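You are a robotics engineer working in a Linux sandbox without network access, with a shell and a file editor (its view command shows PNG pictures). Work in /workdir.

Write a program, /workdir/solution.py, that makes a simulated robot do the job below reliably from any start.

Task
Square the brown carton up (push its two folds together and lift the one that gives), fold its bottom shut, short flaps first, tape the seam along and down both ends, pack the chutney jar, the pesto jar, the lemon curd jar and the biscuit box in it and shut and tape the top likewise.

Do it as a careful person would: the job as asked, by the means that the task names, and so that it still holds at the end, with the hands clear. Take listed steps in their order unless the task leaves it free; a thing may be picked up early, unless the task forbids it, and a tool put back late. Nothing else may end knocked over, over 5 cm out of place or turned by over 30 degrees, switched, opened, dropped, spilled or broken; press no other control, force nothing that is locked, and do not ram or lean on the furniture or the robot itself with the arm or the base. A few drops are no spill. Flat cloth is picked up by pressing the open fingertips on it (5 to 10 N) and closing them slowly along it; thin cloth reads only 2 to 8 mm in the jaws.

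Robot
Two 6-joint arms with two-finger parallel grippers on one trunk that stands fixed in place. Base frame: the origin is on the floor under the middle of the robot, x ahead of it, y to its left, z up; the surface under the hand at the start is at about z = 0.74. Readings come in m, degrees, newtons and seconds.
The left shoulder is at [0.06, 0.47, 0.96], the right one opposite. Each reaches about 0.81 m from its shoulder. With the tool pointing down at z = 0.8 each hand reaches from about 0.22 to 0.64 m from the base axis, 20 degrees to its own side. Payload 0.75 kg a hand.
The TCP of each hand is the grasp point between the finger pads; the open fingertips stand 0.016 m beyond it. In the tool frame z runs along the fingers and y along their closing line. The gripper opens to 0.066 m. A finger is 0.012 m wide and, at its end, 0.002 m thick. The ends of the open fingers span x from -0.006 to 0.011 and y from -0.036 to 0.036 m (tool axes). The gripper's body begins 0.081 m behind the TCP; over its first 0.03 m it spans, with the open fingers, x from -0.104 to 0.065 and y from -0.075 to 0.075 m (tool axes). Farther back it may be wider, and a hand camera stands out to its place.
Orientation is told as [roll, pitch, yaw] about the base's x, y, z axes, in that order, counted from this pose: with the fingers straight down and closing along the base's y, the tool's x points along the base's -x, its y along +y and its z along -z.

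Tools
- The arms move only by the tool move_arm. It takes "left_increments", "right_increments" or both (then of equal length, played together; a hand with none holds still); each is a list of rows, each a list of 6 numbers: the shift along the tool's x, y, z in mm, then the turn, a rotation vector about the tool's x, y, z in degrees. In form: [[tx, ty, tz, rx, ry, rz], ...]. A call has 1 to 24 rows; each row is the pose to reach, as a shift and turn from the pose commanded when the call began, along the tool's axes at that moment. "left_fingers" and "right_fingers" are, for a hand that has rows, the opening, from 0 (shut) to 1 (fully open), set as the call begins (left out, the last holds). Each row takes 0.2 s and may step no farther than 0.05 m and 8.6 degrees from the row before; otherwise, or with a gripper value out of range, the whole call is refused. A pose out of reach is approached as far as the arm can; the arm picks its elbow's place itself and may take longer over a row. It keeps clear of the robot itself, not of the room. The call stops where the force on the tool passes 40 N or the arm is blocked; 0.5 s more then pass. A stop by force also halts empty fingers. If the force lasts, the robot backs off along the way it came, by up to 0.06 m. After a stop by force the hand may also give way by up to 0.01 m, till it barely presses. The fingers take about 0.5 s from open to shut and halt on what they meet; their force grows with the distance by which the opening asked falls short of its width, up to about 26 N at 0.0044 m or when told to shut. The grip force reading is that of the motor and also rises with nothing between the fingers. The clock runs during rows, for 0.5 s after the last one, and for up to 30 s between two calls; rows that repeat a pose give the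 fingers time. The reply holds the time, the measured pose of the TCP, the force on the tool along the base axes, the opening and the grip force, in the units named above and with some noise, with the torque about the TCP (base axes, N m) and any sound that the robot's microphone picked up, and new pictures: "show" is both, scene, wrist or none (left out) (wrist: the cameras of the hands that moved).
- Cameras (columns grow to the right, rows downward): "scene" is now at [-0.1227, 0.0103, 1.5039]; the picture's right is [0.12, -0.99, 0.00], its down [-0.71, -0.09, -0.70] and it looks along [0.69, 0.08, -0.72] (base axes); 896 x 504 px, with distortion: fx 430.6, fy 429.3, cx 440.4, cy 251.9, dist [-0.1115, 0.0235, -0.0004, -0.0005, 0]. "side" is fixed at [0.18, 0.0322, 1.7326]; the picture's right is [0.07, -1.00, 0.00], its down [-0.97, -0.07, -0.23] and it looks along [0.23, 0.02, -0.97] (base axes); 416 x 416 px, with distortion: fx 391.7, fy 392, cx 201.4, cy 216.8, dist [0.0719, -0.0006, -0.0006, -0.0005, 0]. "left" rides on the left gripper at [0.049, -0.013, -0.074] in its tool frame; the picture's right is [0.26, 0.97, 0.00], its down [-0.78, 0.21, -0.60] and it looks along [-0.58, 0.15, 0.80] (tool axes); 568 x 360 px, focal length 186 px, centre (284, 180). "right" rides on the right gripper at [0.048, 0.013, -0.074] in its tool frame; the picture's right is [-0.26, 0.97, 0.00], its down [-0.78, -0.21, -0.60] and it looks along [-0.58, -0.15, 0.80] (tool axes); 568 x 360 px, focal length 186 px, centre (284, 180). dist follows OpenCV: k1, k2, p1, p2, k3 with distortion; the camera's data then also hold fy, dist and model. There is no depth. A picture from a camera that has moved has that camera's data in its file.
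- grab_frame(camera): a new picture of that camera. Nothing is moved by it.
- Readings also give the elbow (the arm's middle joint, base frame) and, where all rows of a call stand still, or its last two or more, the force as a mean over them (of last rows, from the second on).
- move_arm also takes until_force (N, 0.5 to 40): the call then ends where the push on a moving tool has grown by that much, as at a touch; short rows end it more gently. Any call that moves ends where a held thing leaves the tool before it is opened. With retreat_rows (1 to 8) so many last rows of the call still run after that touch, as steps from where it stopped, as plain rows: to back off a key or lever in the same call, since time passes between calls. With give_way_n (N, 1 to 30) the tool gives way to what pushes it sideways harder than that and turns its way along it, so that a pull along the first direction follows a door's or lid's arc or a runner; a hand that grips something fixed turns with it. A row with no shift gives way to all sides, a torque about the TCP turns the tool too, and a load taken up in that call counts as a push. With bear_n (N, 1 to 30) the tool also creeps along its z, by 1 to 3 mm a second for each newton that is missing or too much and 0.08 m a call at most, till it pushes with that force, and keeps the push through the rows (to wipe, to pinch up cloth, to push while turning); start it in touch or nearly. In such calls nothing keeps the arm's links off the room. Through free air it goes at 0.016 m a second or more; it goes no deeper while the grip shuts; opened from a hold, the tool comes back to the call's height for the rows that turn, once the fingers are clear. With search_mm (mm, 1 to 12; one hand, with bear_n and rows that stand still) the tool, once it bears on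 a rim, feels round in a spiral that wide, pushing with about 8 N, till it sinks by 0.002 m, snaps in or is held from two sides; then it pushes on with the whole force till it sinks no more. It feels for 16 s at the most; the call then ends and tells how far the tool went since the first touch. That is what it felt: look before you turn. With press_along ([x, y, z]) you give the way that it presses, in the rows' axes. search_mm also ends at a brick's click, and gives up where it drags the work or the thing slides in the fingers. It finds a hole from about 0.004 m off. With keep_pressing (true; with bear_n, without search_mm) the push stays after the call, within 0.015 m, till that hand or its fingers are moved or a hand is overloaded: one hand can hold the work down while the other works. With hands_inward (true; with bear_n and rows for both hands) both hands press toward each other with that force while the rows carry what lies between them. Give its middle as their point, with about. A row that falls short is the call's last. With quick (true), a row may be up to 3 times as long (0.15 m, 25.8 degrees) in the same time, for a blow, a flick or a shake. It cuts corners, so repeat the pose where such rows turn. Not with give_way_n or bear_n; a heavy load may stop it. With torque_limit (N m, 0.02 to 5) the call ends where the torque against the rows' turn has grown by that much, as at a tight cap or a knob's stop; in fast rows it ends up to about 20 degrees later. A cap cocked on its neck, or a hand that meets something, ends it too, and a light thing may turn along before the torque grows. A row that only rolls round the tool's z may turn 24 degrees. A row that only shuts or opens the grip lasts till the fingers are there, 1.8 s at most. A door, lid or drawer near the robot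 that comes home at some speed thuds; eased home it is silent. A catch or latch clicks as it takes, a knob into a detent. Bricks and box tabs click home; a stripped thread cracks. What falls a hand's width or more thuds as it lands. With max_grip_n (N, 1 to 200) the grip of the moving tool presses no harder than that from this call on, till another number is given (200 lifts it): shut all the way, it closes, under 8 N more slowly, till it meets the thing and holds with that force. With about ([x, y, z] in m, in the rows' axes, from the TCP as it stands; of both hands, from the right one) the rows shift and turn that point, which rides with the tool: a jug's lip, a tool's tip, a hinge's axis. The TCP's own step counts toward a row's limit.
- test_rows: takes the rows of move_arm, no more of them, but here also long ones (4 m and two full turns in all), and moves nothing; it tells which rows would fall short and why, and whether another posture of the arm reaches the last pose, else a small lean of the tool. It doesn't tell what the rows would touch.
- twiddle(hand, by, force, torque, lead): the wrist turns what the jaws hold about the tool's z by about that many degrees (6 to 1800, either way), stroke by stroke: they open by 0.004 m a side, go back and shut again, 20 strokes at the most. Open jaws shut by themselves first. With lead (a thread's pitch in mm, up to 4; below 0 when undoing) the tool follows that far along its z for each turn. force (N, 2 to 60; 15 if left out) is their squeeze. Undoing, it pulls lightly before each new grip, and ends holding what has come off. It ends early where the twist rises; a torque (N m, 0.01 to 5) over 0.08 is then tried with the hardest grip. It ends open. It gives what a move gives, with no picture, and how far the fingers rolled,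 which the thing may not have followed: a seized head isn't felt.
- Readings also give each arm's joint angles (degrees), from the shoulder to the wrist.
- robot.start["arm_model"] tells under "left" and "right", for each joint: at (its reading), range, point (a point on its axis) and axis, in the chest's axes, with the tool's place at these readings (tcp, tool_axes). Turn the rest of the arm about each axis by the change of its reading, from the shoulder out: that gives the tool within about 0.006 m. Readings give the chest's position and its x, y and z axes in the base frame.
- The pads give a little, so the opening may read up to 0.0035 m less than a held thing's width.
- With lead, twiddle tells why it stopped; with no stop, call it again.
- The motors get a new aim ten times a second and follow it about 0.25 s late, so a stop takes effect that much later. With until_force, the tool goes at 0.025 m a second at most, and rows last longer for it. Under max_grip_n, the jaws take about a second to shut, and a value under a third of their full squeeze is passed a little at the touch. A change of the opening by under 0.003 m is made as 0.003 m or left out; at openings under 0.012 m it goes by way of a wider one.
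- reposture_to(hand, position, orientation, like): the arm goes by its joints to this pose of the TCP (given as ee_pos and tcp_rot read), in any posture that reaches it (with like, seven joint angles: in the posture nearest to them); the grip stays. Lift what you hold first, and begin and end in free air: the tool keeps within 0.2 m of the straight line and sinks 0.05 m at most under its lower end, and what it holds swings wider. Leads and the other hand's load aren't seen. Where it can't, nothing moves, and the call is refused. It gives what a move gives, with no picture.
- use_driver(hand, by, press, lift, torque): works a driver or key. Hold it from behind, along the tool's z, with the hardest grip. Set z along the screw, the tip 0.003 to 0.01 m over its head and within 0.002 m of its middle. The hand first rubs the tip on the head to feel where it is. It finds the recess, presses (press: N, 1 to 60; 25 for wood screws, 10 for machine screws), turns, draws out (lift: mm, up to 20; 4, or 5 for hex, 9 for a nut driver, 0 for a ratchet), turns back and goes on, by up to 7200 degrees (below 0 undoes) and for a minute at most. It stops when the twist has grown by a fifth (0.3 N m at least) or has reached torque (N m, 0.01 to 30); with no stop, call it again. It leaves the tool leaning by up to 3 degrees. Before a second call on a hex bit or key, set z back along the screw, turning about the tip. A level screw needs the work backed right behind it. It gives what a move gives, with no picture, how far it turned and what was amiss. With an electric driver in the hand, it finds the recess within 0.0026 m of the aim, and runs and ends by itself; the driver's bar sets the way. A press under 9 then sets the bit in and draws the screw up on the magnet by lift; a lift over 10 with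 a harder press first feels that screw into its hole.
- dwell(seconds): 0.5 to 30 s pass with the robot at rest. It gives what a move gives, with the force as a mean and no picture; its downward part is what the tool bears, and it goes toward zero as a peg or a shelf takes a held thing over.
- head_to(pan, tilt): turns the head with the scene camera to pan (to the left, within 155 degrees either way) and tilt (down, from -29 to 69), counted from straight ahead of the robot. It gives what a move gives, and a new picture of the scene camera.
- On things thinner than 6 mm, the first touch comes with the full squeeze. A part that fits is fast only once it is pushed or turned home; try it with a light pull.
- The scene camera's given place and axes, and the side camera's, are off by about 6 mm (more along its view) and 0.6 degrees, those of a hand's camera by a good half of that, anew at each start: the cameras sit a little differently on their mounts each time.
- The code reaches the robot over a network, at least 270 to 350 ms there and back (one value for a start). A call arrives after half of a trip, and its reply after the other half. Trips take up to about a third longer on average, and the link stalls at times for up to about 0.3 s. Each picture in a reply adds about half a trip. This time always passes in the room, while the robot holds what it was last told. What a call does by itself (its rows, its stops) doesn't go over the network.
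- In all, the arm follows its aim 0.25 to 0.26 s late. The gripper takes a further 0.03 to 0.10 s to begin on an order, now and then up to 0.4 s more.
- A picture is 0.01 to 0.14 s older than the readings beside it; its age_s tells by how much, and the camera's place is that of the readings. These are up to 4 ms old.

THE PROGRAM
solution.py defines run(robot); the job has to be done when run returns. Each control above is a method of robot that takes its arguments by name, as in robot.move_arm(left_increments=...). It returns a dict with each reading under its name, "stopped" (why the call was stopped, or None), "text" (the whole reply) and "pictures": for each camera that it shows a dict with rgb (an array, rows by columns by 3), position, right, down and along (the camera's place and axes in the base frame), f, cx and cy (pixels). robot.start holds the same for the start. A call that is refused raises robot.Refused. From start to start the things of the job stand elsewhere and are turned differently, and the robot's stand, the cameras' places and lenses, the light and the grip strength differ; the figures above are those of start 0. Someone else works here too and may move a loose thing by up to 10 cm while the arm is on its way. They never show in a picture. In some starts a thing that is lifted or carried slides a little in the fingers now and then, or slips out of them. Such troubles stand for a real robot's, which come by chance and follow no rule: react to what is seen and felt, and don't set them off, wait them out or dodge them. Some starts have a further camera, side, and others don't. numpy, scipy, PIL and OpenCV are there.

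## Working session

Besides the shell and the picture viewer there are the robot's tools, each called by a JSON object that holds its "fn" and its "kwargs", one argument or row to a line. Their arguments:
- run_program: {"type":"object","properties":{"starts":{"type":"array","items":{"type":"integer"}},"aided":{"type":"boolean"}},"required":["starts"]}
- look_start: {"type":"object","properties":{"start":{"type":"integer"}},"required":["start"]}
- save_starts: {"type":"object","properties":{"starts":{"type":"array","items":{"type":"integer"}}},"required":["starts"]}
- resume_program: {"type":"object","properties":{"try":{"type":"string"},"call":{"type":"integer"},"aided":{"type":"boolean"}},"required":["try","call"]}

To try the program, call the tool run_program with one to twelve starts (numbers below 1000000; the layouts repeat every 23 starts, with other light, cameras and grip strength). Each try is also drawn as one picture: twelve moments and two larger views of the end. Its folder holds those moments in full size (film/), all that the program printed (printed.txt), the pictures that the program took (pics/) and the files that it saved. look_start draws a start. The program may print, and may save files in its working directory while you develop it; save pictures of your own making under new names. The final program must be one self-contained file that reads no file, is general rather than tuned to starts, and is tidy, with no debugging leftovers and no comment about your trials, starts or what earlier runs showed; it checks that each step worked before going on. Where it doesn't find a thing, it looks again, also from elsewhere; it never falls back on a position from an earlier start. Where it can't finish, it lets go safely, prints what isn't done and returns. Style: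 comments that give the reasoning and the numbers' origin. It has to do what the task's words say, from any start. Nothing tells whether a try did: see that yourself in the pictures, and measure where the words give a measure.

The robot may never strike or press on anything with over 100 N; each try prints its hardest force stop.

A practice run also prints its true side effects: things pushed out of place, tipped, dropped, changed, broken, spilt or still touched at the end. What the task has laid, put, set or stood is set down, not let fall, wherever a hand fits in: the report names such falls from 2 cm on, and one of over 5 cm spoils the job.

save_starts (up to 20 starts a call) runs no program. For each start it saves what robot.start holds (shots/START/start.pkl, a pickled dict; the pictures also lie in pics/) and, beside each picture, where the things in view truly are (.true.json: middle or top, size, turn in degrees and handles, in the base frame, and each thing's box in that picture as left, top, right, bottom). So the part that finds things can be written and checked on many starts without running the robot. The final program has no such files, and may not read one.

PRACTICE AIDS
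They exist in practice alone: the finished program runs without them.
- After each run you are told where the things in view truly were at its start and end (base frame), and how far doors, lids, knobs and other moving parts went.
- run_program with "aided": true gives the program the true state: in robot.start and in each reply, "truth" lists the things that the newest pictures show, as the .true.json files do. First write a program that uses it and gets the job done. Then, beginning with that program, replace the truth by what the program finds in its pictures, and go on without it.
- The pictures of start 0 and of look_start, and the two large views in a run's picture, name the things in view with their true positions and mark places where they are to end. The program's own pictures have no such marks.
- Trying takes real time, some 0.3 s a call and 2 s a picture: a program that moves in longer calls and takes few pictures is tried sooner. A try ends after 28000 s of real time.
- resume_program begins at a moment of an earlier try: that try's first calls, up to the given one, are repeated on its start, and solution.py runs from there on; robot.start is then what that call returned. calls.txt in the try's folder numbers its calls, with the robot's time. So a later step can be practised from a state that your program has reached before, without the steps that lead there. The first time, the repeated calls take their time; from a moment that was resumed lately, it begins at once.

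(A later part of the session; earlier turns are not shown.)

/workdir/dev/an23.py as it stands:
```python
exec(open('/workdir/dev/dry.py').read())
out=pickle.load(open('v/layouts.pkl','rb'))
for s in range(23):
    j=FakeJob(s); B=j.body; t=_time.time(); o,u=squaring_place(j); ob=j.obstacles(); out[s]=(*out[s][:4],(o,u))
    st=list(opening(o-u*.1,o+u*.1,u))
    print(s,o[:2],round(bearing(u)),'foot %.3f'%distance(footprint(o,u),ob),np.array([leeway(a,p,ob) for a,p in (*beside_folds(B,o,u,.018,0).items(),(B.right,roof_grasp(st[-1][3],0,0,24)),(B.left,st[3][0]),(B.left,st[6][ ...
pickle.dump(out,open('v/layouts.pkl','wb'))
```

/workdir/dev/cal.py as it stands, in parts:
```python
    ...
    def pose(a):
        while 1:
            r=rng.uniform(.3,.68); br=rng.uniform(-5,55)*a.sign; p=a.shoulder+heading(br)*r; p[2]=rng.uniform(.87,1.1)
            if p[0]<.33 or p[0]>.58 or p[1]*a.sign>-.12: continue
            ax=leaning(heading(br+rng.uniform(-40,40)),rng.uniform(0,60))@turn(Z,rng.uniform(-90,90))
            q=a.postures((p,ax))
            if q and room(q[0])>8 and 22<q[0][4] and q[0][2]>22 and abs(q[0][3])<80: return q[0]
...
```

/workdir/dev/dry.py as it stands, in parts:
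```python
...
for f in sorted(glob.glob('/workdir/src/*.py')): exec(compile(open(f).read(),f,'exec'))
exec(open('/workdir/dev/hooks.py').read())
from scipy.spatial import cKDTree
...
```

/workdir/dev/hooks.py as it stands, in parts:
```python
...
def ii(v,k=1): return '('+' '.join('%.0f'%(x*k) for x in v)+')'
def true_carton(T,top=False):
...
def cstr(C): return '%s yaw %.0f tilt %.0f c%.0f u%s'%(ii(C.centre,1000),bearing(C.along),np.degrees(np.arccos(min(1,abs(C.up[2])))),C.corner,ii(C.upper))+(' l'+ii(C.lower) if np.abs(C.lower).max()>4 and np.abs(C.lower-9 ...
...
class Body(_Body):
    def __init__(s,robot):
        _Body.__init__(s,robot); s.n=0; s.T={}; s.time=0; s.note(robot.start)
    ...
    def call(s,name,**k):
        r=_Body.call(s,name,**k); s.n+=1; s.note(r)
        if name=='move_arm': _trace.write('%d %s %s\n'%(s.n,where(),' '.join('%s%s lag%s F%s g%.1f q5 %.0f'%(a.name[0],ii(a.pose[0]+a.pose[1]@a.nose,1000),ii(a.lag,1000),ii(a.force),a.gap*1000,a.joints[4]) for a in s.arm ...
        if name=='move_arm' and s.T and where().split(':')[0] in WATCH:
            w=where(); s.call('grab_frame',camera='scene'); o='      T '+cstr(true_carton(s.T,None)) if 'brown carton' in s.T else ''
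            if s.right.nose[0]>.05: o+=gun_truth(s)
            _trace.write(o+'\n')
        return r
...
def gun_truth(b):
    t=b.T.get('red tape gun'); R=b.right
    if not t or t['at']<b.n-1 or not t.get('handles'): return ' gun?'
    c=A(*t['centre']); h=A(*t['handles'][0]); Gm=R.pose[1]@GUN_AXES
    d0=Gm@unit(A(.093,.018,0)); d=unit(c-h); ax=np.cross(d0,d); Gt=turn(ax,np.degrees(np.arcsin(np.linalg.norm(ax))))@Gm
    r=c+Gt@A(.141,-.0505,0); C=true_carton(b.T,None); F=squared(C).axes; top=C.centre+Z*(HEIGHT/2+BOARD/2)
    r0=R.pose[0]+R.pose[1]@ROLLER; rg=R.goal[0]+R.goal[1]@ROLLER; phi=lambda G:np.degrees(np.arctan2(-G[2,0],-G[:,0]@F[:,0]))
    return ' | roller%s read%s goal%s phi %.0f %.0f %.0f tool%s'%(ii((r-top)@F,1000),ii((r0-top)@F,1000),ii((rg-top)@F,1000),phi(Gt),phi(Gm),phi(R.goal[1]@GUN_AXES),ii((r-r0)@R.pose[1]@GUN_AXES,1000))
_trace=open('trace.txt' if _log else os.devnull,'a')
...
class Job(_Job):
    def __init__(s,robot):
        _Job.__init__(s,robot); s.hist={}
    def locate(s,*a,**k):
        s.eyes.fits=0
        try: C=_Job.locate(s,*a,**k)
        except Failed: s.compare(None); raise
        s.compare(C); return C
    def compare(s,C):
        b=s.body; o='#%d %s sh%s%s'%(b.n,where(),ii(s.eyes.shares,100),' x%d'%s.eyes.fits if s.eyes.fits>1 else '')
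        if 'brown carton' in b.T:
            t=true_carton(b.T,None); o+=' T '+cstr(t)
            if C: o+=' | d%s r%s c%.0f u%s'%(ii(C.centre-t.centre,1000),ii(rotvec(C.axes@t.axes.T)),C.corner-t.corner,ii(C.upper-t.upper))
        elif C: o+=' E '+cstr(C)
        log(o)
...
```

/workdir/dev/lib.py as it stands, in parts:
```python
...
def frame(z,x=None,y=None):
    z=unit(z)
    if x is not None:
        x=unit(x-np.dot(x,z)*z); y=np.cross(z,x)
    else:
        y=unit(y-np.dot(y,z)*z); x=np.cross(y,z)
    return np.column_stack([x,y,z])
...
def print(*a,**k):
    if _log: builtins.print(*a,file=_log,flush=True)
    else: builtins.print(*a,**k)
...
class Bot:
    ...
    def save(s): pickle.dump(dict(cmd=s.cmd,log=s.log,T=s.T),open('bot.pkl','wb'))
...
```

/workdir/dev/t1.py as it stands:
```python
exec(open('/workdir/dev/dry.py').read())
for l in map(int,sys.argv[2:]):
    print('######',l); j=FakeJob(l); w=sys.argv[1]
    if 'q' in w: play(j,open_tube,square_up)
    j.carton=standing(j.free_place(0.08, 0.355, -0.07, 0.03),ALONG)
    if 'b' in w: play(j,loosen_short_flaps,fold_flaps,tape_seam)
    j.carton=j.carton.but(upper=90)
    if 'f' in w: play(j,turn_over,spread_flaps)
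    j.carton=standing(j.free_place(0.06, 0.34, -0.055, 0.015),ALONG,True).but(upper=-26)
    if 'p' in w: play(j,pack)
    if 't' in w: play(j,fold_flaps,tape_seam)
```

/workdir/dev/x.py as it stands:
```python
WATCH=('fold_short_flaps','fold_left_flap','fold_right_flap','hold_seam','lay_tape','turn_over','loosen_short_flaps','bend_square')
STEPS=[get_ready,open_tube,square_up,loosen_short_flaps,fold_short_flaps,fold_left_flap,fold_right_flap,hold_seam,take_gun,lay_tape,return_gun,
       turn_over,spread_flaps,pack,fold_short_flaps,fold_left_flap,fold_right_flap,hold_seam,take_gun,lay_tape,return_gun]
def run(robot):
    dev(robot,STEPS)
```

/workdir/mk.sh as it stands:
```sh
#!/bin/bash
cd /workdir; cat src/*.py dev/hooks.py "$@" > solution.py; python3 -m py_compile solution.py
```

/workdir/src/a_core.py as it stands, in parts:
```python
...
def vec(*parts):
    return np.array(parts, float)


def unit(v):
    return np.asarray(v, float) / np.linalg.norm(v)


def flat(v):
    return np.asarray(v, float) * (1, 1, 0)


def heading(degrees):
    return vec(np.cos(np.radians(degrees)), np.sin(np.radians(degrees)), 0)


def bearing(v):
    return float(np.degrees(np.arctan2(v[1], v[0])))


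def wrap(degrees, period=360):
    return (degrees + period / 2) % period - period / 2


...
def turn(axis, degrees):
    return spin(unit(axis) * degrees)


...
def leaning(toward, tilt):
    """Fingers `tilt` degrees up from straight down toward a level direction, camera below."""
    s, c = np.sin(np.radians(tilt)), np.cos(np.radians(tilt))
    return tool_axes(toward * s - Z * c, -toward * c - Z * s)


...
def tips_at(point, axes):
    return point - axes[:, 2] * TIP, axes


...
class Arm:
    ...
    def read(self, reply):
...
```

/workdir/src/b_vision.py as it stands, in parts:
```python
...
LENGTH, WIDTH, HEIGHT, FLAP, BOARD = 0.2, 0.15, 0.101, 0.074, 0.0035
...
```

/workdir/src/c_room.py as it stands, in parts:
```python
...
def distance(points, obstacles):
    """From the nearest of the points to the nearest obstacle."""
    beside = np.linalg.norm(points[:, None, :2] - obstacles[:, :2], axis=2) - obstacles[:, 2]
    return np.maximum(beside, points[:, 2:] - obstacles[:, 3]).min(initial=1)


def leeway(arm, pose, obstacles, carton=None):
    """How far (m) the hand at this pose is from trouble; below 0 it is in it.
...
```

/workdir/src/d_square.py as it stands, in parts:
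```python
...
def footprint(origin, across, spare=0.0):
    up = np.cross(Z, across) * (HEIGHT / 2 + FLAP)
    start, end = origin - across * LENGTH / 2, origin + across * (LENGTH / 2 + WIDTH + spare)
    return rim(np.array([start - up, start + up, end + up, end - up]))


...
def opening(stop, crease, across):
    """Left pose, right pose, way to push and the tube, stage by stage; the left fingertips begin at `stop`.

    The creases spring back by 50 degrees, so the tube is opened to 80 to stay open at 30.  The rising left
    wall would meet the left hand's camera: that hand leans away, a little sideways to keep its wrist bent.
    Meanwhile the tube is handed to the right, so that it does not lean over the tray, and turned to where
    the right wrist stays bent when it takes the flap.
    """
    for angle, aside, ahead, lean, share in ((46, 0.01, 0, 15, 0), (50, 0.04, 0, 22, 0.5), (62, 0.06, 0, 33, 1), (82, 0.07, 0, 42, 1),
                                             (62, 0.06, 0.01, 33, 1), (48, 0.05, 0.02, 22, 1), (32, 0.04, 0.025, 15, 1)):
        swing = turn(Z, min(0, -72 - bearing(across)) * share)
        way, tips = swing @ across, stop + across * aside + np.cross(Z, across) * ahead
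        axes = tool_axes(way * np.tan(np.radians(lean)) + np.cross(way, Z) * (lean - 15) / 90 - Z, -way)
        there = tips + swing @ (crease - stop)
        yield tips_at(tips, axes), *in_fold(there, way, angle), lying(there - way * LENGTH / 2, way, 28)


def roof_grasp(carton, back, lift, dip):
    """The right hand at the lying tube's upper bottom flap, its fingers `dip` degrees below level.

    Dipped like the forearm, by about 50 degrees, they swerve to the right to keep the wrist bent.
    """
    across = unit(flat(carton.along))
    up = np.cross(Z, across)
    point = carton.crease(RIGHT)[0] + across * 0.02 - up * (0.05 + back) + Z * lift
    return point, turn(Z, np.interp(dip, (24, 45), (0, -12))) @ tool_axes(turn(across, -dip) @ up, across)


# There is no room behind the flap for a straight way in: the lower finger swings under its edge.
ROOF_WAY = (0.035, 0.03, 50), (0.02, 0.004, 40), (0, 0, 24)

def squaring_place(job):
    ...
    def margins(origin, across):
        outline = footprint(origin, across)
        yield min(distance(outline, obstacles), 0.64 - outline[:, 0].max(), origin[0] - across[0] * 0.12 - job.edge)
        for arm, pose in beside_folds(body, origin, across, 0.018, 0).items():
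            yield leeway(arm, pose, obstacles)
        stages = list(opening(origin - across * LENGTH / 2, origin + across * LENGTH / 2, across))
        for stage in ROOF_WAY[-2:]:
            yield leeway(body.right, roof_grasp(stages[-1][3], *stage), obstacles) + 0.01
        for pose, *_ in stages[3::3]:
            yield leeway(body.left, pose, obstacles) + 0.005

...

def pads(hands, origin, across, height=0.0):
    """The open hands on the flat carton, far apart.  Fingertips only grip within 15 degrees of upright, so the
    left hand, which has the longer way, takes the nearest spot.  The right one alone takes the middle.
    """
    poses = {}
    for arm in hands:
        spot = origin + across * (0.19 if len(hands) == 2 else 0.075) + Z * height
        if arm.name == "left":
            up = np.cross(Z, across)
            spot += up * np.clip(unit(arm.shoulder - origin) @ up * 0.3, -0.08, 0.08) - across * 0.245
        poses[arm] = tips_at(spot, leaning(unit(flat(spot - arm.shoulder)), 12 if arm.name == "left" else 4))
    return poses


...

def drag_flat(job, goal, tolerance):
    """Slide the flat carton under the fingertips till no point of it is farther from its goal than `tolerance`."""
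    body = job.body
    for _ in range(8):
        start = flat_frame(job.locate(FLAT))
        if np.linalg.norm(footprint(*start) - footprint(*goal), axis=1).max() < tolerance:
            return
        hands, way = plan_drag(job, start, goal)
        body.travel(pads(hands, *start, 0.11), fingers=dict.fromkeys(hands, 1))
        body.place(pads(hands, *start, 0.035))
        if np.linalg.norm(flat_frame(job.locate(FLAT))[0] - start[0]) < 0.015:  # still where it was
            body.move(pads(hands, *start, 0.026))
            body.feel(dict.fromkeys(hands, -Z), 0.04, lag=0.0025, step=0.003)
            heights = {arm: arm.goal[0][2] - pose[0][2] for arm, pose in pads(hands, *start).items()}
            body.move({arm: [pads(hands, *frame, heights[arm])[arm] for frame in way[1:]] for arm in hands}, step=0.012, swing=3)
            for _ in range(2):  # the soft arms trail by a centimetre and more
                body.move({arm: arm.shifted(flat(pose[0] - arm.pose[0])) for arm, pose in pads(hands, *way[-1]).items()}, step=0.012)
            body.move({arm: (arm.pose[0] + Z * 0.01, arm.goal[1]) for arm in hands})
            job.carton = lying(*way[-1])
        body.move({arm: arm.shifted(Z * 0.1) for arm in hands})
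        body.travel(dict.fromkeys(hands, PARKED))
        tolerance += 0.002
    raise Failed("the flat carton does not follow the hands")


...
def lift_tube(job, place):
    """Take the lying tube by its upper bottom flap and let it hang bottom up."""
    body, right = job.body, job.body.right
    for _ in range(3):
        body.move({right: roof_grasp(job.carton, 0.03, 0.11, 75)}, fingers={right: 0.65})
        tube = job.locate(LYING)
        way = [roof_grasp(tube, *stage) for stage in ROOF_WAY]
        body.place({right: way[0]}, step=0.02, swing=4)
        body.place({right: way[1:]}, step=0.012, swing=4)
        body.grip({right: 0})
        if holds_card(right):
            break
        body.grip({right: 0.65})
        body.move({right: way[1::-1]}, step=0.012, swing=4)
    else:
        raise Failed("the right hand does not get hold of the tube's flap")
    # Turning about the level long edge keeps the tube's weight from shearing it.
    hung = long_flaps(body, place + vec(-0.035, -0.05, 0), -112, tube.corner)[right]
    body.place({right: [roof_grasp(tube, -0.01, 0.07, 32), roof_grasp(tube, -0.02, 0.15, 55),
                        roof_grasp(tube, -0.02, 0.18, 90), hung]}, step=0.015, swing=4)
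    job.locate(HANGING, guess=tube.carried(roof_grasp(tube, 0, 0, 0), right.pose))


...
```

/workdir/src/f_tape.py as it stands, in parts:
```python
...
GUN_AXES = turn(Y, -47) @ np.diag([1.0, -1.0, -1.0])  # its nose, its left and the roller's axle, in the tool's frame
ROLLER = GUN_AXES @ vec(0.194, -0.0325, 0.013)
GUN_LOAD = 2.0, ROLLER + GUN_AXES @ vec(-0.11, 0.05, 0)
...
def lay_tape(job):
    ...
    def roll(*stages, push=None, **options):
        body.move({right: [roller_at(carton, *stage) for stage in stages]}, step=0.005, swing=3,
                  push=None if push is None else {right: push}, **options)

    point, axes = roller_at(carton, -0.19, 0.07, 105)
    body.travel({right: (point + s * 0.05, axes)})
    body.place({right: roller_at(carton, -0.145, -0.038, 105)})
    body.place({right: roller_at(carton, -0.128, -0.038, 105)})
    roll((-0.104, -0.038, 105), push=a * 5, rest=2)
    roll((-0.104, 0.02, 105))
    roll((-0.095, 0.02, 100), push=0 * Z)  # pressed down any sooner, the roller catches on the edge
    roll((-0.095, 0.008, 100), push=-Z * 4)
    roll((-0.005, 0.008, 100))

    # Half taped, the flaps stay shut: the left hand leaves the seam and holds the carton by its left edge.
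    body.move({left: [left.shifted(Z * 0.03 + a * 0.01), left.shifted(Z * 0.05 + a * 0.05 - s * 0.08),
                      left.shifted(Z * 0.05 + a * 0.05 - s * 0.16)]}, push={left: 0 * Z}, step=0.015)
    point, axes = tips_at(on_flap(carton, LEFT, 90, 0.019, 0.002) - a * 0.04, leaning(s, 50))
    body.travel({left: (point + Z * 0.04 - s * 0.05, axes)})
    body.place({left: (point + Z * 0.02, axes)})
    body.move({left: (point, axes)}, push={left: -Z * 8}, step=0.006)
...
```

```bash
cd /workdir && awk '$1>=293 && $1<=345 {printf "%s", $0; getline n; if (n ~ /^ +T/) print "\n" n; else print "\n" n}' runs/100_start0/trace.txt | sed 's/tilt 0 //; s/ l(1 -1 4 -0)//' | cut -c1-210 | head -60
```

```text
294 take_gun:1526 r(370 -470 1065) lag(1 -0 1) F(-2 0 -3) g65.9 q5 93
296 take_gun:1529 r(474 -486 942) lag(14 -1 -22) F(-0 0 2) g65.9 q5 66
297 take_gun:1529 r(487 -489 919) lag(1 2 1) F(-2 -0 2) g65.9 q5 61
299 take_gun:1535 r(481 -492 802) lag(-1 2 -2) F(1 0 3) g65.9 q5 41
300 take_gun:1536 r(480 -493 750) lag(0 3 -0) F(2 -0 2) g65.9 q5 33
301 take_gun:1536 r(480 -489 749) lag(1 -1 1) F(2 -1 2) g65.9 q5 32
302 take_gun:1537 r(480 -489 749) lag(0 -1 2) F(1 -1 3) g21.6 q5 32
303 take_gun:1540 r(519 -498 966) lag(0 -1 4) F(2 0 -9) g21.6 q5 72
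305 lay_tape:1586 r(534 -195 971) lag(2 1 4) F(-15 -2 -12) g21.6 q5 85
      T (353 -79 866) yaw 155 c87 u(90 90 90 90) l(1 -1 4 -1) | roller(-206 18 49) read(-213 30 53) goal(-215 25 57) phi 99 99 99 tool(6 -6 -11)
307 lay_tape:1587 r(486 -144 872) lag(2 1 4) F(0 0 -0) g21.6 q5 74
      T (353 -79 866) yaw 155 c87 u(90 90 90 90) l(1 -1 4 -1) | roller(-140 -7 -53) read(-148 3 -46) goal(-150 -1 -41) phi 106 105 105 tool(9 -6 -10)
309 lay_tape:1587 r(487 -142 873) lag(0 0 4) F(-10 -3 -6) g21.6 q5 74
      T (353 -79 866) yaw 155 c87 u(90 90 90 90) l(1 -1 4 -1) | roller(-141 -10 -49) read(-149 0 -45) goal(-150 -1 -41) phi 106 105 105 tool(6 -6 -10)
311 lay_tape:1588 r(473 -133 874) lag(-0 -2 3) F(14 6 -1) g21.6 q5 71
      T (353 -79 866) yaw 155 c87 u(90 90 90 90) l(1 -1 4 -1) | roller(-123 -11 -49) read(-131 -1 -44) goal(-133 -1 -41) phi 106 105 105 tool(7 -7 -10)
313 lay_tape:1588 r(474 -134 876) lag(-0 -1 1) F(16 6 -1) g21.6 q5 71
      T (353 -79 866) yaw 155 c87 u(90 90 90 90) l(1 -1 4 -1) | roller(-126 -12 -47) read(-133 -1 -43) goal(-133 -1 -41) phi 106 105 105 tool(6 -6 -11)
315 lay_tape:1589 r(453 -129 877) lag(-1 3 -0) F(18 2 -2) g22.3 q5 69
      T (353 -79 866) yaw 155 c87 u(90 90 90 90) l(1 -1 4 -1) | roller(-116 -8 -52) read(-112 3 -41) goal(-109 -0 -41) phi 102 105 105 tool(9 7 -11)
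317 lay_tape:1590 r(448 -123 937) lag(3 -2 -1) F(-9 -6 -8) g22.5 q5 78
      T (353 -79 866) yaw 155 c87 u(90 90 90 90) l(1 -1 4 -1) | roller(-110 -11 7) read(-105 -0 18) goal(-109 -0 17) phi 102 105 105 tool(10 8 -10)
319 lay_tape:1591 r(448 -127 933) lag(-4 5 1) F(14 5 2) g22.3 q5 71
      T (353 -79 866) yaw 155 c87 u(90 90 90 90) l(1 -1 4 -1) | roller(-111 -6 4) read(-107 3 15) goal(-100 -0 17) phi 97 100 100 tool(10 6 -9)
321 lay_tape:1592 r(451 -132 914) lag(-5 7 8) F(8 3 -3) g22.3 q5 69
      T (353 -79 866) yaw 155 c87 u(90 90 90 90) l(1 -1 4 -1) | roller(-115 -4 -14) read(-111 7 -5) goal(-100 -0 5) phi 96 99 100 tool(9 6 -11)
323 lay_tape:1593 r(410 -125 908) lag(-30 28 9) F(18 1 -1) g27.1 q5 59
      T (353 -79 866) yaw 155 c87 u(90 90 90 90) l(1 -1 5 -1) | roller(-114 14 -24) read(-72 17 -11) goal(-10 1 5) phi 81 93 100 tool(11 43 -2)
325 lay_tape:1596 l(320 113 964) lag(0 0 -0) F(3 -7 0) g65.9 q5 44
      T (306 64 866) yaw 159 c87 u(89 89 53 51) l(1 -1 5 0) | roller(-113 114 -19) read(-110 123 -4) goal(-105 118 5) phi 97 99 100 tool(14 4 -9)
327 lay_tape:1599 l(429 2 950) lag(9 -1 4) F(-11 7 -1) g65.9 q5 75
      T (389 33 866) yaw 113 c87 u(89 89 53 60) l(1 -1 5 0) | roller(-117 99 -10) read(-105 73 -5) goal(-97 72 5) phi 92 96 97 tool(7 -9 27)
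329 lay_tape:1599 l(435 -1 956) lag(2 1 -1) F(-11 8 -1) g65.9 q5 76
      T (396 32 866) yaw 114 c87 u(89 89 53 58) l(1 -1 5 1) | roller(-111 107 -10) read(-100 81 -5) goal(-92 79 5) phi 92 96 97 tool(7 -9 27)
331 lay_tape:1600 l(429 -37 941) lag(-12 -8 -6) F(-8 11 2) g65.7 q5 72
      T (400 13 866) yaw 108 c87 u(89 89 51 70) | roller(-116 103 -6) read(-89 67 -4) goal(-81 66 5) phi 86 95 97 tool(4 -8 44)
333 lay_tape:1600 l(424 -42 933) lag(-7 -4 2) F(6 -1 7) g65.7 q5 71
      T (400 14 866) yaw 107 c87 u(89 90 47 81) | roller(-119 101 -6) read(-91 66 -4) goal(-83 65 5) phi 86 95 97 tool(4 -7 44)
335 lay_tape:1601 l(416 -50 924) lag(1 4 -9) F(4 1 19) g65.7 q5 70
      T (400 12 866) yaw 108 c87 u(90 90 43 90) l(1 -1 5 -0) | roller(-117 103 -5) read(-87 69 -4) goal(-80 67 5) phi 86 96 97 tool(3 -5 45)
337 lay_tape:1603 r(316 -70 910) lag(-145 65 -19) F(4 6 -3) g21.6 q5 46
      T (400 12 866) yaw 108 c87 u(90 90 43 90) l(1 -1 5 -1) | roller(-82 140 -10) read(-52 105 -9) goal(-13 141 5) phi 73 82 58 tool(2 -6 45)
339 lay_tape:1603 r(276 -55 907) lag(-37 20 -0) F(0 -6 -7) g21.6 q5 56
      T (400 12 866) yaw 108 c87 u(90 90 43 90) l(1 -1 5 -1) | roller(-55 173 -15) read(-26 139 -12) goal(-13 141 5) phi 57 66 58 tool(1 -7 45)
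341 lay_tape:1603 r(260 -45 909) lag(2 0 10) F(1 -7 -6) g21.6 q5 63
      T (400 12 866) yaw 108 c87 u(90 90 43 90) l(1 -1 5 -1) | roller(-40 184 -13) read(-11 151 -9) goal(-13 141 5) phi 51 59 58 tool(1 -6 45)
343 lay_tape:1604 r(231 -29 914) lag(1 1 6) F(2 -9 -5) g21.6 q5 76
      T (400 12 866) yaw 108 c87 u(90 90 43 90) l(1 -1 5 -1) | roller(-17 207 -10) read(13 174 -5) goal(11 167 7) phi 40 46 44 tool(-0 -7 44)
345 lay_tape:1605 r(229 -28 903) lag(1 1 3) F(2 -10 -4) g21.6 q5 84
      T (400 12 866) yaw 108 c87 u(90 90 43 90) l(1 -1 5 -1) | roller(-17 204 -13) read(14 175 -15) goal(14 171 -7) phi 19 24 22 tool(0 -3 43)
```

```bash
cd /workdir && ls runs/096_start0/pics | grep -v json | tail -30 | tr '\n' ' '; ls runs/077_start0/pics | grep right.png | tr '\n' ' '; cat dev/mont.py; ls runs/100_start0/pics | grep -v json | tail -75 | head -20 | tr '\n' ' '
```

```text
706_scene.png 712_right.png 717_scene.png 718_right.png 722_scene.png 723_right.png 724_left.png 727_scene.png 729_scene.png 731_scene.png 734_scene.png 736_scene.png 737_right.png 738_left.png 740_scene.png 746_left.png 748_scene.png 752_scene.png 753_right.png 754_left.png 272_right.png 296_right.png 300_right.png #!/usr/bin/env python3
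"""mont.py RUN PATTERN [scale] [cols] [crop l,t,r,b] [slice a:b] -> v/m.png"""
import sys,glob,os
from PIL import Image,ImageDraw
run=sys.argv[1]
if run=='last': run=sorted(glob.glob('/workdir/runs/*'),key=os.path.getmtime)[-1]
elif not os.path.isdir(run): run=glob.glob('/workdir/runs/'+run+'*')[0]
fs=[]
for p in sys.argv[2].split(','): fs+=glob.glob(run+'/pics/*'+p+'*.png') if '/' not in p else glob.glob(run+'/'+p+'*.png')
fs=sorted(set(fs))
sc=float(sys.argv[3]) if len(sys.argv)>3 else 1
cols=int(sys.argv[4]) if len(sys.argv)>4 else 3
crop=tuple(map(int,sys.argv[5].split(','))) if len(sys.argv)>5 and sys.argv[5]!='-' else None
if len(sys.argv)>6: fs=eval('fs['+sys.argv[6]+']')
ims=[]
for f in fs:
    im=Image.open(f).convert('RGB')
    if crop and ('scene' in f or 'film' in f or len(sys.argv[2].split(','))==1): im=im.crop(crop)
    im=im.resize((int(im.width*sc),int(im.height*sc)),Image.LANCZOS); ImageDraw.Draw(im).text((3,3),os.path.basename(f)[:-4],fill=(0,0,255)); ims.append(im)
w=max(i.width for i in ims);h=max(i.height for i in ims)
W=Image.new('RGB',(w*min(cols,len(ims)),h*((len(ims)+cols-1)//cols)))
for k,i in enumerate(ims): W.paste(i,(k%cols*w,k//cols*h))
W.save('/workdir/v/m.png'); print(run,len(ims),W.size)
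246_scene.png 248_scene.png 250_scene.png 252_scene.png 254_scene.png 255_scene.png 257_scene.png 259_scene.png 261_scene.png 263_scene.png 265_scene.png 267_scene.png 269_scene.png 270_scene.png 272_scene.png 274_scene.png 276_scene.png 278_scene.png 280_scene.png 282_scene.png 
```

```bash
cd /workdir && ls runs/100_start0/pics | grep -v json | grep -v scene | tail -3; python3 - <<'E'
from PIL import Image
import glob
fs=sorted(glob.glob('/workdir/runs/100_start0/pics/*_scene.png'))
print(fs[-45:-35])
a=Image.open('/workdir/runs/096_start0/pics/718_right.png').convert('RGB')
W=Image.new('RGB',(1136+500,720))
W.paste(a.resize((1136,720)),(0,0))
for k,i in enumerate((-36,-33)):
    W.paste(Image.open(fs[i]).convert('RGB').crop((330,60,830,420)),(1136,360*k))
W.save('/workdir/v/m.png')
E
```

```text
075_right.png
079_right.png
319_right.png
['/workdir/runs/100_start0/pics/301_scene.png', '/workdir/runs/100_start0/pics/303_scene.png', '/workdir/runs/100_start0/pics/305_scene.png', '/workdir/runs/100_start0/pics/307_scene.png', '/workdir/runs/100_start0/pics/309_scene.png', '/workdir/runs/100_start0/pics/311_scene.png', '/workdir/runs/100_start0/pics/313_scene.png', '/workdir/runs/100_start0/pics/314_scene.png', '/workdir/runs/100_start0/pics/316_scene.png', '/workdir/runs/100_start0/pics/325_scene.png']
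```

View /workdir/v/m.png

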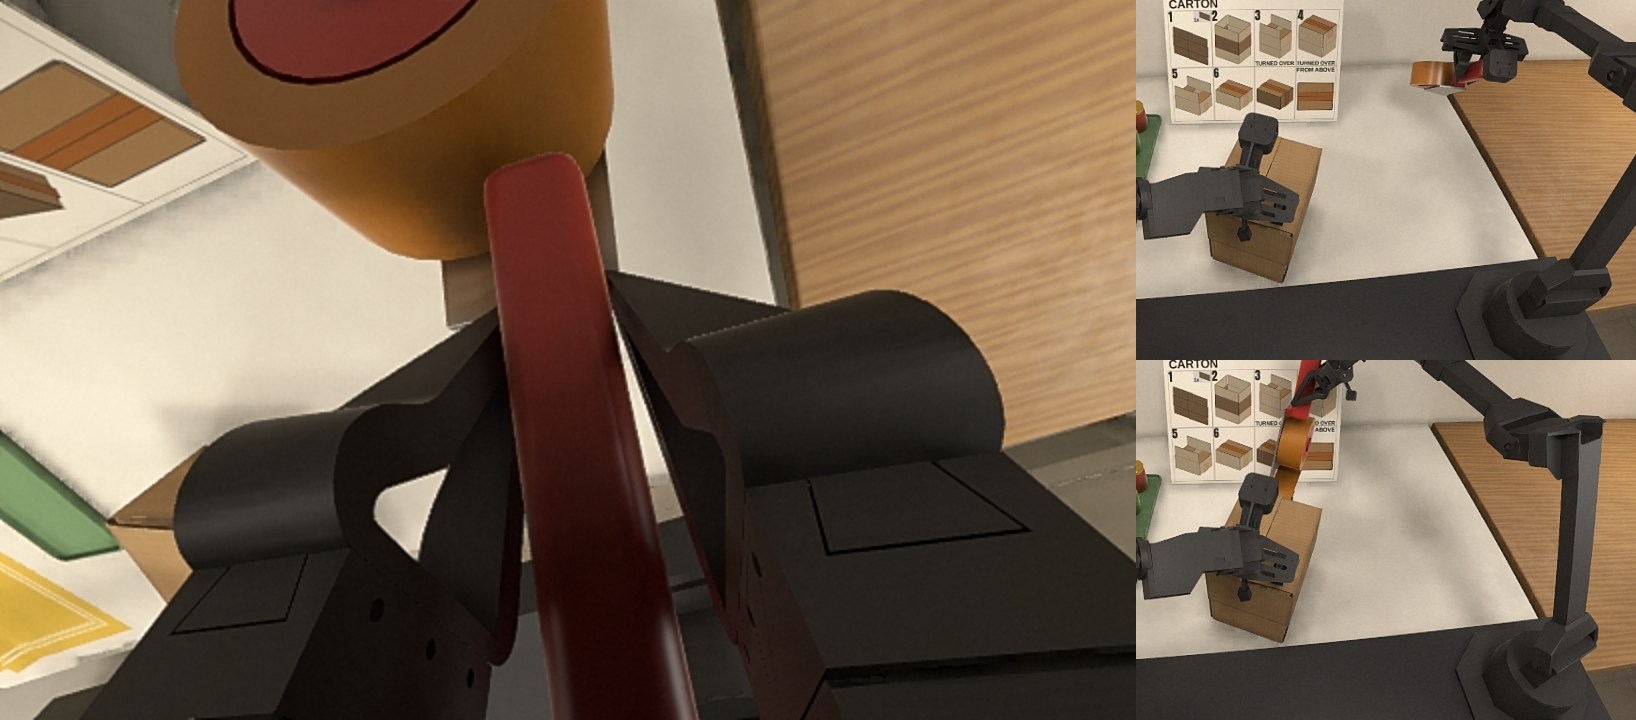

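```bash
cd /workdir && python3 - <<'E'
s=open('src/d_square.py').read()
a=s.index('def pads'); b=s.index('def drag_flat')
s=s[:a]+'''def pads(spots, origin, across, height=0.0):
    """The open hands on {arm: (across, up)} of the flat carton.  Fingertips only grip within 15 degrees of upright."""
    poses = {}
    for arm, (right, up) in spots.items():
        spot = origin + across * right + np.cross(Z, across) * up + Z * height
        poses[arm] = tips_at(spot, leaning(unit(flat(spot - arm.shoulder)), 12 if arm.name == "left" else 4))
    return poses


def plan_drag(job, start, goal):
    """Where the hands press on the flat carton, and the way they slide it by, between the tray and the tape gun."""
    body, obstacles = job.body, job.obstacles()
    farthest = max(0.64, footprint(*start)[:, 0].max()) + 0.01
    choices = [{body.left: (-0.055, up), body.right: (0.19, 0)} for up in (0, -0.04, -0.08, 0.04, 0.08)]

    def clearance(frame):
        outline = footprint(*frame)
        return min(distance(outline, obstacles), farthest - outline[:, 0].max(), 0.02)

    def reach(spots, frame):
        return min(leeway(arm, pose, obstacles) for arm, pose in pads(spots, *frame, 0.02).items())

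    def route(bulge, late):
        """Poses about the carton's middle, with a bulge in the way and the turn made early or late."""
        ends = [origin + across * WIDTH / 2 for origin, across in (start, goal)]
        for share in np.linspace(0, 1, 9):
            across = heading(bearing(start[1]) + wrap(bearing(goal[1]) - bearing(start[1])) * share ** late)
            yield ends[0] + (ends[1] - ends[0]) * share + bulge * np.sin(share * np.pi) - across * WIDTH / 2, across

    ways = [list(route(vec(x, y, 0), late)) for x in (0, -0.03) for y in (0, 0.03, -0.03) for late in (1, 0.4, 2.5)]
    for way, spots in itertools.product(sorted(ways, key=lambda way: -sum(map(clearance, way))), choices):
        if all(reach(spots, frame) > 0.005 for frame in way):
            return spots, way
    # One hand cannot turn the carton; it only brings it to where the other one reaches.
    frames = [(start[0] + vec(x, y, 0), start[1]) for x in np.arange(0.02, -0.15, -0.02) for y in np.arange(-0.02, 0.2, 0.02)]
    end = max(frames, key=lambda frame: min(clearance(frame), frame[0][0] - job.edge - 0.04,
                                            max(reach(spots, frame) for spots in choices[::2]))
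              - 0.02 * np.linalg.norm(frame[0] - goal[0]))
    return {body.right: (WIDTH / 2, 0)}, [start, end]


'''+s[b:]
s=s.replace("swing = turn(Z, min(0, -72 - bearing(across)) * share)","swing = turn(Z, (-72 - bearing(across)) * share)")
s=s.replace("roof_grasp(stages[-1][3], *stage), obstacles) + 0.01","roof_grasp(stages[-1][3], *stage), obstacles)")
open('src/d_square.py','w').write(s)
s=open('src/f_tape.py').read()
s=s.replace("vec(0.194, -0.0325, 0.013)","vec(0.202, -0.033, 0.004)")
s=s.replace('''    roll((-0.104, 0.02, 105))
    roll((-0.095, 0.02, 100), push=0 * Z)  # pressed down any sooner, the roller catches on the edge
    roll((-0.095, 0.008, 100), push=-Z * 4)
''','''    roll((-0.104, 0.022, 105))
    roll((-0.09, 0.022, 100), push=0 * Z)  # pressed down any sooner, the roller catches on the edge
    roll((-0.09, 0.008, 100), push=-Z * 4)
''')
open('src/f_tape.py','w').write(s)
s=open('dev/hooks.py').read()
s=s.replace("_Job.__init__(s,robot); s.hist={}","_Job.__init__(s,robot); s.hist={}; s.body.job=s")
s=s.replace("    return ' | roller%s read%s goal%s phi %.0f %.0f %.0f tool%s'%(ii((r-top)@F,1000),ii((r0-top)@F,1000),ii((rg-top)@F,1000),phi(Gt),phi(Gm),phi(R.goal[1]@GUN_AXES),ii((r-r0)@R.pose[1]@GUN_AXES,1000))",
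"""    if not hasattr(b,'shift'): b.shift=b.job.carton.centre-C.centre
    r0=r0-b.shift; rg=rg-b.shift; dt=R.pose[1].T@d
    return ' | roller%s read%s goal%s phi %.0f %.0f %.0f tool%s seat %.1f %.1f'%(ii((r-top)@F,1000),ii((r0-top)@F,1000),ii((rg-top)@F,1000),phi(Gt),phi(Gm),phi(R.goal[1]@GUN_AXES),ii((r-r0)@R.pose[1]@GUN_AXES,1000),np.degrees(np.arctan2(dt[2],dt[0])),np.degrees(np.arcsin(dt[1])))""")
s=s.replace("        s.compare(C); return C","        s.body.__dict__.pop('shift',0); s.compare(C); return C")
s=s.replace("o='      T '+cstr(true_carton(s.T,None))","o='      T '+cstr(true_carton(s.T,None)).replace('tilt 0 ','').split(' l(')[0]")
open('dev/hooks.py','w').write(s)
E
cat dev/t2.py; python3 dev/an23.py
```

```text
exec(open('/workdir/dev/dry.py').read())
for l in range(23):
    j=FakeJob(l); st=flat_frame(j.carton); o=''
    for k in range(4):
        h,w=plan_drag(j,st,j.sq); st=w[-1]
        o+=' | %d hands to %s clear %.3f'%(len(h),ii(st[0][:2],1000),min(distance(footprint(*f),j.obstacles()) for f in w))
        if len(h)==2: break
        o+=' R%.3f'%min(leeway(j.body.right,pads(h,*f,.02)[j.body.right],j.obstacles()) for f in w)
    print(l,ii(flat_frame(j.carton)[0][:2],1000),round(bearing(j.carton.along)),o)
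0 [ 0.41  -0.035] -75 foot 0.070 [0.036 0.031 0.035 0.043 0.057] 2.4
1 [ 0.38  -0.065] -85 foot 0.041 [0.016 0.021 0.026 0.021 0.044] 2.2
2 [ 0.395 -0.095] -105 foot 0.073 [0.018 0.02  0.017 0.035 0.017] 2.1
3 [ 0.365 -0.125] -75 foot 0.019 [0.024 0.068 0.018 0.032 0.035] 2.0
4 [ 0.38  -0.095] -100 foot 0.088 [0.034 0.021 0.027 0.045 0.03 ] 2.3
5 [ 0.395 -0.05 ] -60 foot 0.041 [0.038 0.012 0.026 0.034 0.044] 2.4
6 [ 0.395 -0.095] -80 foot 0.067 [0.027 0.038 0.033 0.034 0.038] 2.1
7 [ 0.365 -0.08 ] -80 foot 0.041 [0.019 0.018 0.022 0.021 0.044] 2.0
8 [ 0.365 -0.11 ] -95 foot 0.073 [0.028 0.048 0.026 0.039 0.032] 2.2
9 [ 0.395 -0.11 ] -60 foot 0.025 [0.014 0.018 0.026 0.018 0.033] 1.9
10 [ 0.38 -0.14] -60 foot 0.015 [0.016 0.04  0.016 0.014 0.026] 1.8
11 [ 0.35 -0.14] -85 foot 0.021 [0.02  0.013 0.014 0.032 0.025] 1.5
12 [ 0.395 -0.08 ] -75 foot 0.092 [0.031 0.027 0.028 0.045 0.049] 2.1
13 [ 0.38 -0.11] -100 foot 0.072 [0.016 0.014 0.015 0.039 0.02 ] 2.0
14 [ 0.365 -0.11 ] -100 foot 0.098 [0.017 0.016 0.021 0.035 0.027] 1.9
15 [ 0.395 -0.065] -60 foot 0.013 [0.014 0.012 0.026 0.014 0.028] 2.1
16 [ 0.35 -0.11] -100 foot 0.057 [0.015 0.011 0.026 0.034 0.034] 1.7
17 [ 0.365 -0.095] -100 foot 0.077 [0.027 0.025 0.026 0.04  0.037] 1.9
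18 [ 0.395 -0.095] -80 foot 0.038 [0.029 0.053 0.033 0.036 0.038] 2.0
19 [ 0.365 -0.11 ] -100 foot 0.091 [0.025 0.019 0.021 0.04  0.027] 1.9
20 [ 0.38 -0.11] -100 foot 0.078 [0.014 0.016 0.015 0.036 0.02 ] 2.0
21 [ 0.38 -0.08] -100 foot 0.030 [0.032 0.027 0.035 0.044 0.039] 1.6
22 [ 0.35  -0.125] -95 foot 0.062 [0.006 0.011 0.02  0.034 0.028] 1.8
```

```bash
cd /workdir && (python3 dev/t1.py q 0 1 2 3 4 5 6 7 8 9 10 11 > /tmp/a.txt 2>&1 & python3 dev/t1.py q 12 13 14 15 16 17 18 19 20 21 22 > /tmp/b.txt 2>&1; wait); cat /tmp/a.txt /tmp/b.txt | grep -E "^#|FAIL|obst -|obst 0.00|plat -|plat 0.00|q5 (1.|.) |room [0-5] " | cut -c1-130 | head -70; python3 dev/t2.py
```

```text
###### 0
###### 1
drag_flat:149 l   65   65   33    0   69    0 (334 -107 775) room 5 q5 69 step 3 rad 0.59 
drag_flat:154 l   64   44   81    0   43    0 (296 -17 750) room 5 q5 43 step 5 rad 0.50  plat 0.015
pop_open:204 l   48   47   86   49   29  -61 (385 -5 740) room 23 q5 29 step 5 rad 0.47  obst 0.007 table 0.018
###### 2
lift_tube:259 r   35    6  142 -102   19   36 (401 -311 833) room 36 q5 17 step 27 rad 0.25 
lift_tube:270 r   46    2  103    0   76  -22 (310 -213 969) room 10 q5 16 step 27 rad 0.23 
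###### 3
lift_tube:260 r   39   29  160 -160   74   93 (367 -314 809) room 15 q5 28 step 16 rad 0.15  plat 0.002
###### 4
lift_tube:259 r   39    4  145 -100   21   38 (380 -307 833) room 33 q5 19 step 25 rad 0.23 
lift_tube:270 r   46    2  103   -0   76  -22 (310 -213 969) room 14 q5 18 step 24 rad 0.21 
###### 5
###### 6
###### 7
###### 8
lift_tube:259 r   40    0  150 -103   22   41 (358 -319 833) room 28 q5 19 step 26 rad 0.21 
lift_tube:270 r   46    2  103    0   76  -22 (310 -213 969) room 14 q5 19 step 24 rad 0.19 
###### 9
###### 10
drag_flat:154 l   66   67   36    0   66    0 (318 -112 750) room 3 q5 64 step 2 rad 0.59 
lift_tube:259 r   42   -6  158 -106   23   46 (323 -345 833) room 20 q5 19 step 28 rad 0.17 
lift_tube:260 r   35   30  162 -164   78   94 (360 -331 809) room 11 q5 28 step 17 rad 0.14  plat -0.001
lift_tube:270 r   42   -2  107   -0   75  -26 (310 -242 969) room 13 q5 19 step 25 rad 0.14  plat 0.014
###### 11
lift_tube:259 r   40   -5  157 -108   22   46 (329 -345 833) room 21 q5 19 step 28 rad 0.17 
lift_tube:260 r   34   30  161 -165   77   93 (366 -331 809) room 10 q5 27 step 17 rad 0.14  plat 0.001
lift_tube:270 r   43   -2  106   -0   75  -25 (310 -238 969) room 11 q5 18 step 26 rad 0.15 
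###### 12
###### 13
lift_tube:259 r   36    3  147 -105   20   40 (380 -322 833) room 31 q5 17 step 28 rad 0.23 
lift_tube:270 r   46    2  103    0   76  -22 (310 -213 969) room 10 q5 16 step 27 rad 0.20 
###### 14
drag_flat:149 l   56   65   35    0   67    0 (417 -62 775) room 5 q5 67 step 3 rad 0.59 
drag_flat:154 l   59   58   52    0   58    0 (375 -56 750) room 4 q5 58 step 1 rad 0.57 
lift_tube:259 r   39    1  149 -104   21   41 (365 -322 833) room 29 q5 18 step 27 rad 0.21 
lift_tube:270 r   46    2  103   -0   76  -22 (310 -213 969) room 12 q5 18 step 26 rad 0.19 
###### 15
###### 16
pop_open:196 r   -5   27  146   88   42 -170 (308 -347 742) room 5 q5 42 step 0 rad 0.22  plat 0.017 table 0.015
lift_tube:270 r   46    2  103    0   76  -22 (310 -213 969) room 15 q5 19 step 24 rad 0.18 
###### 17
###### 18
###### 19
lift_tube:259 r   39    1  149 -104   21   41 (365 -322 833) room 29 q5 18 step 27 rad 0.21 
lift_tube:270 r   46    2  103    0   76  -22 (310 -213 969) room 12 q5 18 step 26 rad 0.19 
###### 20
lift_tube:259 r   36    3  147 -105   20   40 (380 -322 833) room 31 q5 17 step 28 rad 0.23 
lift_tube:270 r   46    2  103    0   76  -22 (310 -213 969) room 10 q5 16 step 27 rad 0.20 
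###### 21
###### 22
lift_tube:259 r   40   -3  154 -106   22   44 (343 -334 833) room 24 q5 19 step 27 rad 0.19 
lift_tube:270 r   46    2  103    0   76  -22 (310 -213 969) room 12 q5 18 step 25 rad 0.16 
0 (356 5) -72  | 2 hands to (410 -35) clear 0.033
1 (422 -148) -81  | 2 hands to (380 -65) clear 0.041
2 (426 -179) -72  | 1 hands to (386 -99) clear 0.014 R0.084 | 2 hands to (395 -95) clear 0.073
3 (437 -180) -56  | 1 hands to (357 -140) clear 0.035 R0.078 | 2 hands to (365 -125) clear 0.019
4 (506 -126) -113  | 1 hands to (386 -86) clear 0.037 R0.078 | 2 hands to (380 -95) clear 0.076
5 (371 -47) -101  | 2 hands to (395 -50) clear 0.041
6 (490 -72) -82  | 2 hands to (395 -95) clear 0.042
7 (464 -180) -85  | 1 hands to (364 -80) clear 0.012 R0.082 | 2 hands to (365 -80) clear 0.041
8 (434 -98) -59  | 2 hands to (365 -110) clear 0.070
9 (504 -140) -117  | 1 hands to (404 -120) clear 0.025 R0.073 | 2 hands to (395 -110) clear 0.025
10 (488 -129) -86  | 1 hands to (388 -149) clear 0.055 R0.072 | 2 hands to (380 -140) clear 0.015
11 (372 -235) -79  | 1 hands to (332 -135) clear 0.023 R0.054 | 2 hands to (350 -140) clear 0.021
12 (468 -66) -78  | 2 hands to (395 -80) clear 0.086
13 (429 -69) -83  | 2 hands to (380 -110) clear 0.054
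14 (443 -111) -62  | 2 hands to (365 -110) clear 0.037
15 (470 -128) -112  | 2 hands to (395 -65) clear 0.013
16 (524 -124) -126  | 1 hands to (404 -104) clear 0.005 R0.076 | 2 hands to (350 -110) clear 0.044
17 (411 -82) -82  | 2 hands to (365 -95) clear 0.048
18 (547 -240) -134  | 1 hands to (427 -100) clear 0.047 R0.084 | 2 hands to (395 -95) clear 0.038
19 (392 -203) -68  | 1 hands to (372 -103) clear 0.011 R0.070 | 2 hands to (365 -110) clear 0.046
20 (473 -133) -60  | 1 hands to (373 -113) clear 0.035 R0.075 | 2 hands to (380 -110) clear 0.066
21 (390 -87) -58  | 2 hands to (380 -80) clear 0.022
22 (481 -141) -116  | 1 hands to (381 -121) clear 0.018 R0.067 | 2 hands to (350 -125) clear 0.049
```

```bash
cd /workdir && sed -i 's/np.interp(dip, (24, 45), (0, -12))/np.interp(dip, (24, 48), (0, -22))/' src/d_square.py && (python3 dev/t1.py q 0 2 3 4 10 > /tmp/a.txt 2>&1 & python3 dev/t1.py q 11 13 16 20 22 > /tmp/b.txt 2>&1; wait); cat /tmp/a.txt /tmp/b.txt | grep -E "^#|FAIL|obst -|obst 0.00|plat -|plat 0.00|q5 (2[0-4]|1.|.) |room [0-5] " | cut -c1-130 | head -50
```

```text
###### 0
###### 2
lift_tube:270 r   46    2  103    0   76  -22 (310 -213 969) room 11 q5 22 step 22 rad 0.23 
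###### 3
lift_tube:260 r   39   29  160 -160   74   93 (367 -314 809) room 15 q5 32 step 11 rad 0.15  plat 0.002
###### 4
lift_tube:270 r   46    2  103   -0   76  -22 (310 -213 969) room 15 q5 24 step 20 rad 0.21 
###### 10
drag_flat:154 l   66   67   36    0   66    0 (318 -112 750) room 3 q5 64 step 2 rad 0.59 
lift_tube:260 r   35   30  162 -164   78   94 (360 -331 809) room 11 q5 31 step 12 rad 0.14  plat -0.003
###### 11
lift_tube:260 r   34   30  161 -165   77   93 (366 -331 809) room 10 q5 31 step 12 rad 0.14  plat 0.002
lift_tube:270 r   43   -2  106   -0   75  -25 (310 -238 969) room 13 q5 24 step 21 rad 0.15 
###### 13
lift_tube:270 r   46    2  103   -0   76  -22 (310 -213 969) room 11 q5 22 step 22 rad 0.20 
###### 16
pop_open:196 r   -5   27  146   88   42 -170 (308 -347 742) room 5 q5 42 step 0 rad 0.22  plat 0.017 table 0.015
###### 20
lift_tube:270 r   46    2  103    0   76  -22 (310 -213 969) room 11 q5 22 step 22 rad 0.20 
###### 22
lift_tube:270 r   46    2  103    0   76  -22 (310 -213 969) room 13 q5 24 step 21 rad 0.17 
```

```bash
cd /workdir && sed -i 's/ROOF_WAY = (0.035, 0.03, 50), (0.02, 0.004, 40), (0, 0, 24)/ROOF_WAY = (0.035, 0.03, 50), (0.018, 0.005, 40), (0, 0, 28)/; s/np.interp(dip, (24, 48), (0, -22))/np.interp(dip, (30, 50), (0, -22))/' src/d_square.py && python3 dev/an23.py | sed -n '4p;11p;12p;17p;23p' && (python3 dev/t1.py q 0 2 3 4 10 > /tmp/a.txt 2>&1 & python3 dev/t1.py q 11 13 16 20 22 > /tmp/b.txt 2>&1; wait); cat /tmp/a.txt /tmp/b.txt | grep -E "^#|FAIL|obst -|obst 0.00|plat -|plat 0.00|q5 (2[0-1]|1.|.) |room [0-5] " | cut -c1-130 | head -50; ./mk.sh dev/x.py
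```

```text
3 [ 0.365 -0.125] -75 foot 0.019 [0.024 0.068 0.018 0.032 0.035] 1.9
10 [ 0.38 -0.14] -60 foot 0.015 [0.016 0.04  0.016 0.014 0.026] 1.7
11 [ 0.35 -0.14] -85 foot 0.021 [0.02  0.013 0.014 0.032 0.025] 1.4
16 [ 0.38 -0.11] -105 foot 0.049 [0.012 0.011 0.01  0.034 0.014] 1.8
22 [ 0.35  -0.125] -95 foot 0.062 [0.006 0.011 0.02  0.034 0.028] 2.0
###### 0
###### 2
lift_tube:270 r   46    2  103    0   76  -22 (310 -213 969) room 10 q5 18 step 24 rad 0.23 
###### 3
lift_tube:260 r   38   24  159 -161   66   91 (366 -314 808) room 14 q5 31 step 13 rad 0.16  plat 0.003
###### 4
lift_tube:270 r   46    2  103   -0   76  -22 (310 -213 969) room 14 q5 20 step 22 rad 0.21 
###### 10
drag_flat:154 l   66   67   36    0   66    0 (318 -112 750) room 3 q5 64 step 2 rad 0.59 
lift_tube:260 r   34   25  162 -165   69   92 (359 -331 808) room 10 q5 31 step 14 rad 0.14  plat -0.000
lift_tube:270 r   42   -2  107   -0   75  -26 (310 -242 969) room 12 q5 21 step 22 rad 0.15  plat 0.014
###### 11
lift_tube:260 r   33   25  161 -166   68   92 (366 -331 808) room 9 q5 30 step 14 rad 0.15  plat 0.003
lift_tube:270 r   43   -2  106    0   75  -25 (310 -238 969) room 10 q5 21 step 23 rad 0.15  plat 0.020
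###### 13
lift_tube:270 r   46    2  103   -0   76  -22 (310 -213 969) room 10 q5 19 step 24 rad 0.21 
###### 16
pop_open:196 r   -3   27  147   95   41 -171 (318 -342 742) room 4 q5 41 step 0 rad 0.22  plat 0.019 table 0.015
lift_tube:270 r   46    2  103   -0   76  -22 (310 -213 969) room 8 q5 18 step 25 rad 0.21 
###### 20
lift_tube:270 r   46    2  103    0   76  -22 (310 -213 969) room 10 q5 19 step 24 rad 0.21 
###### 22
lift_tube:270 r   46    2  103    0   76  -22 (310 -213 969) room 11 q5 21 step 22 rad 0.17 
```

```bash
cd /workdir && sed -i 's/roof_grasp(tube, -0.02, 0.15, 55)/roof_grasp(tube, -0.02, 0.135, 50)/' src/d_square.py && ./mk.sh dev/x.py
```

```text
(no output)
```

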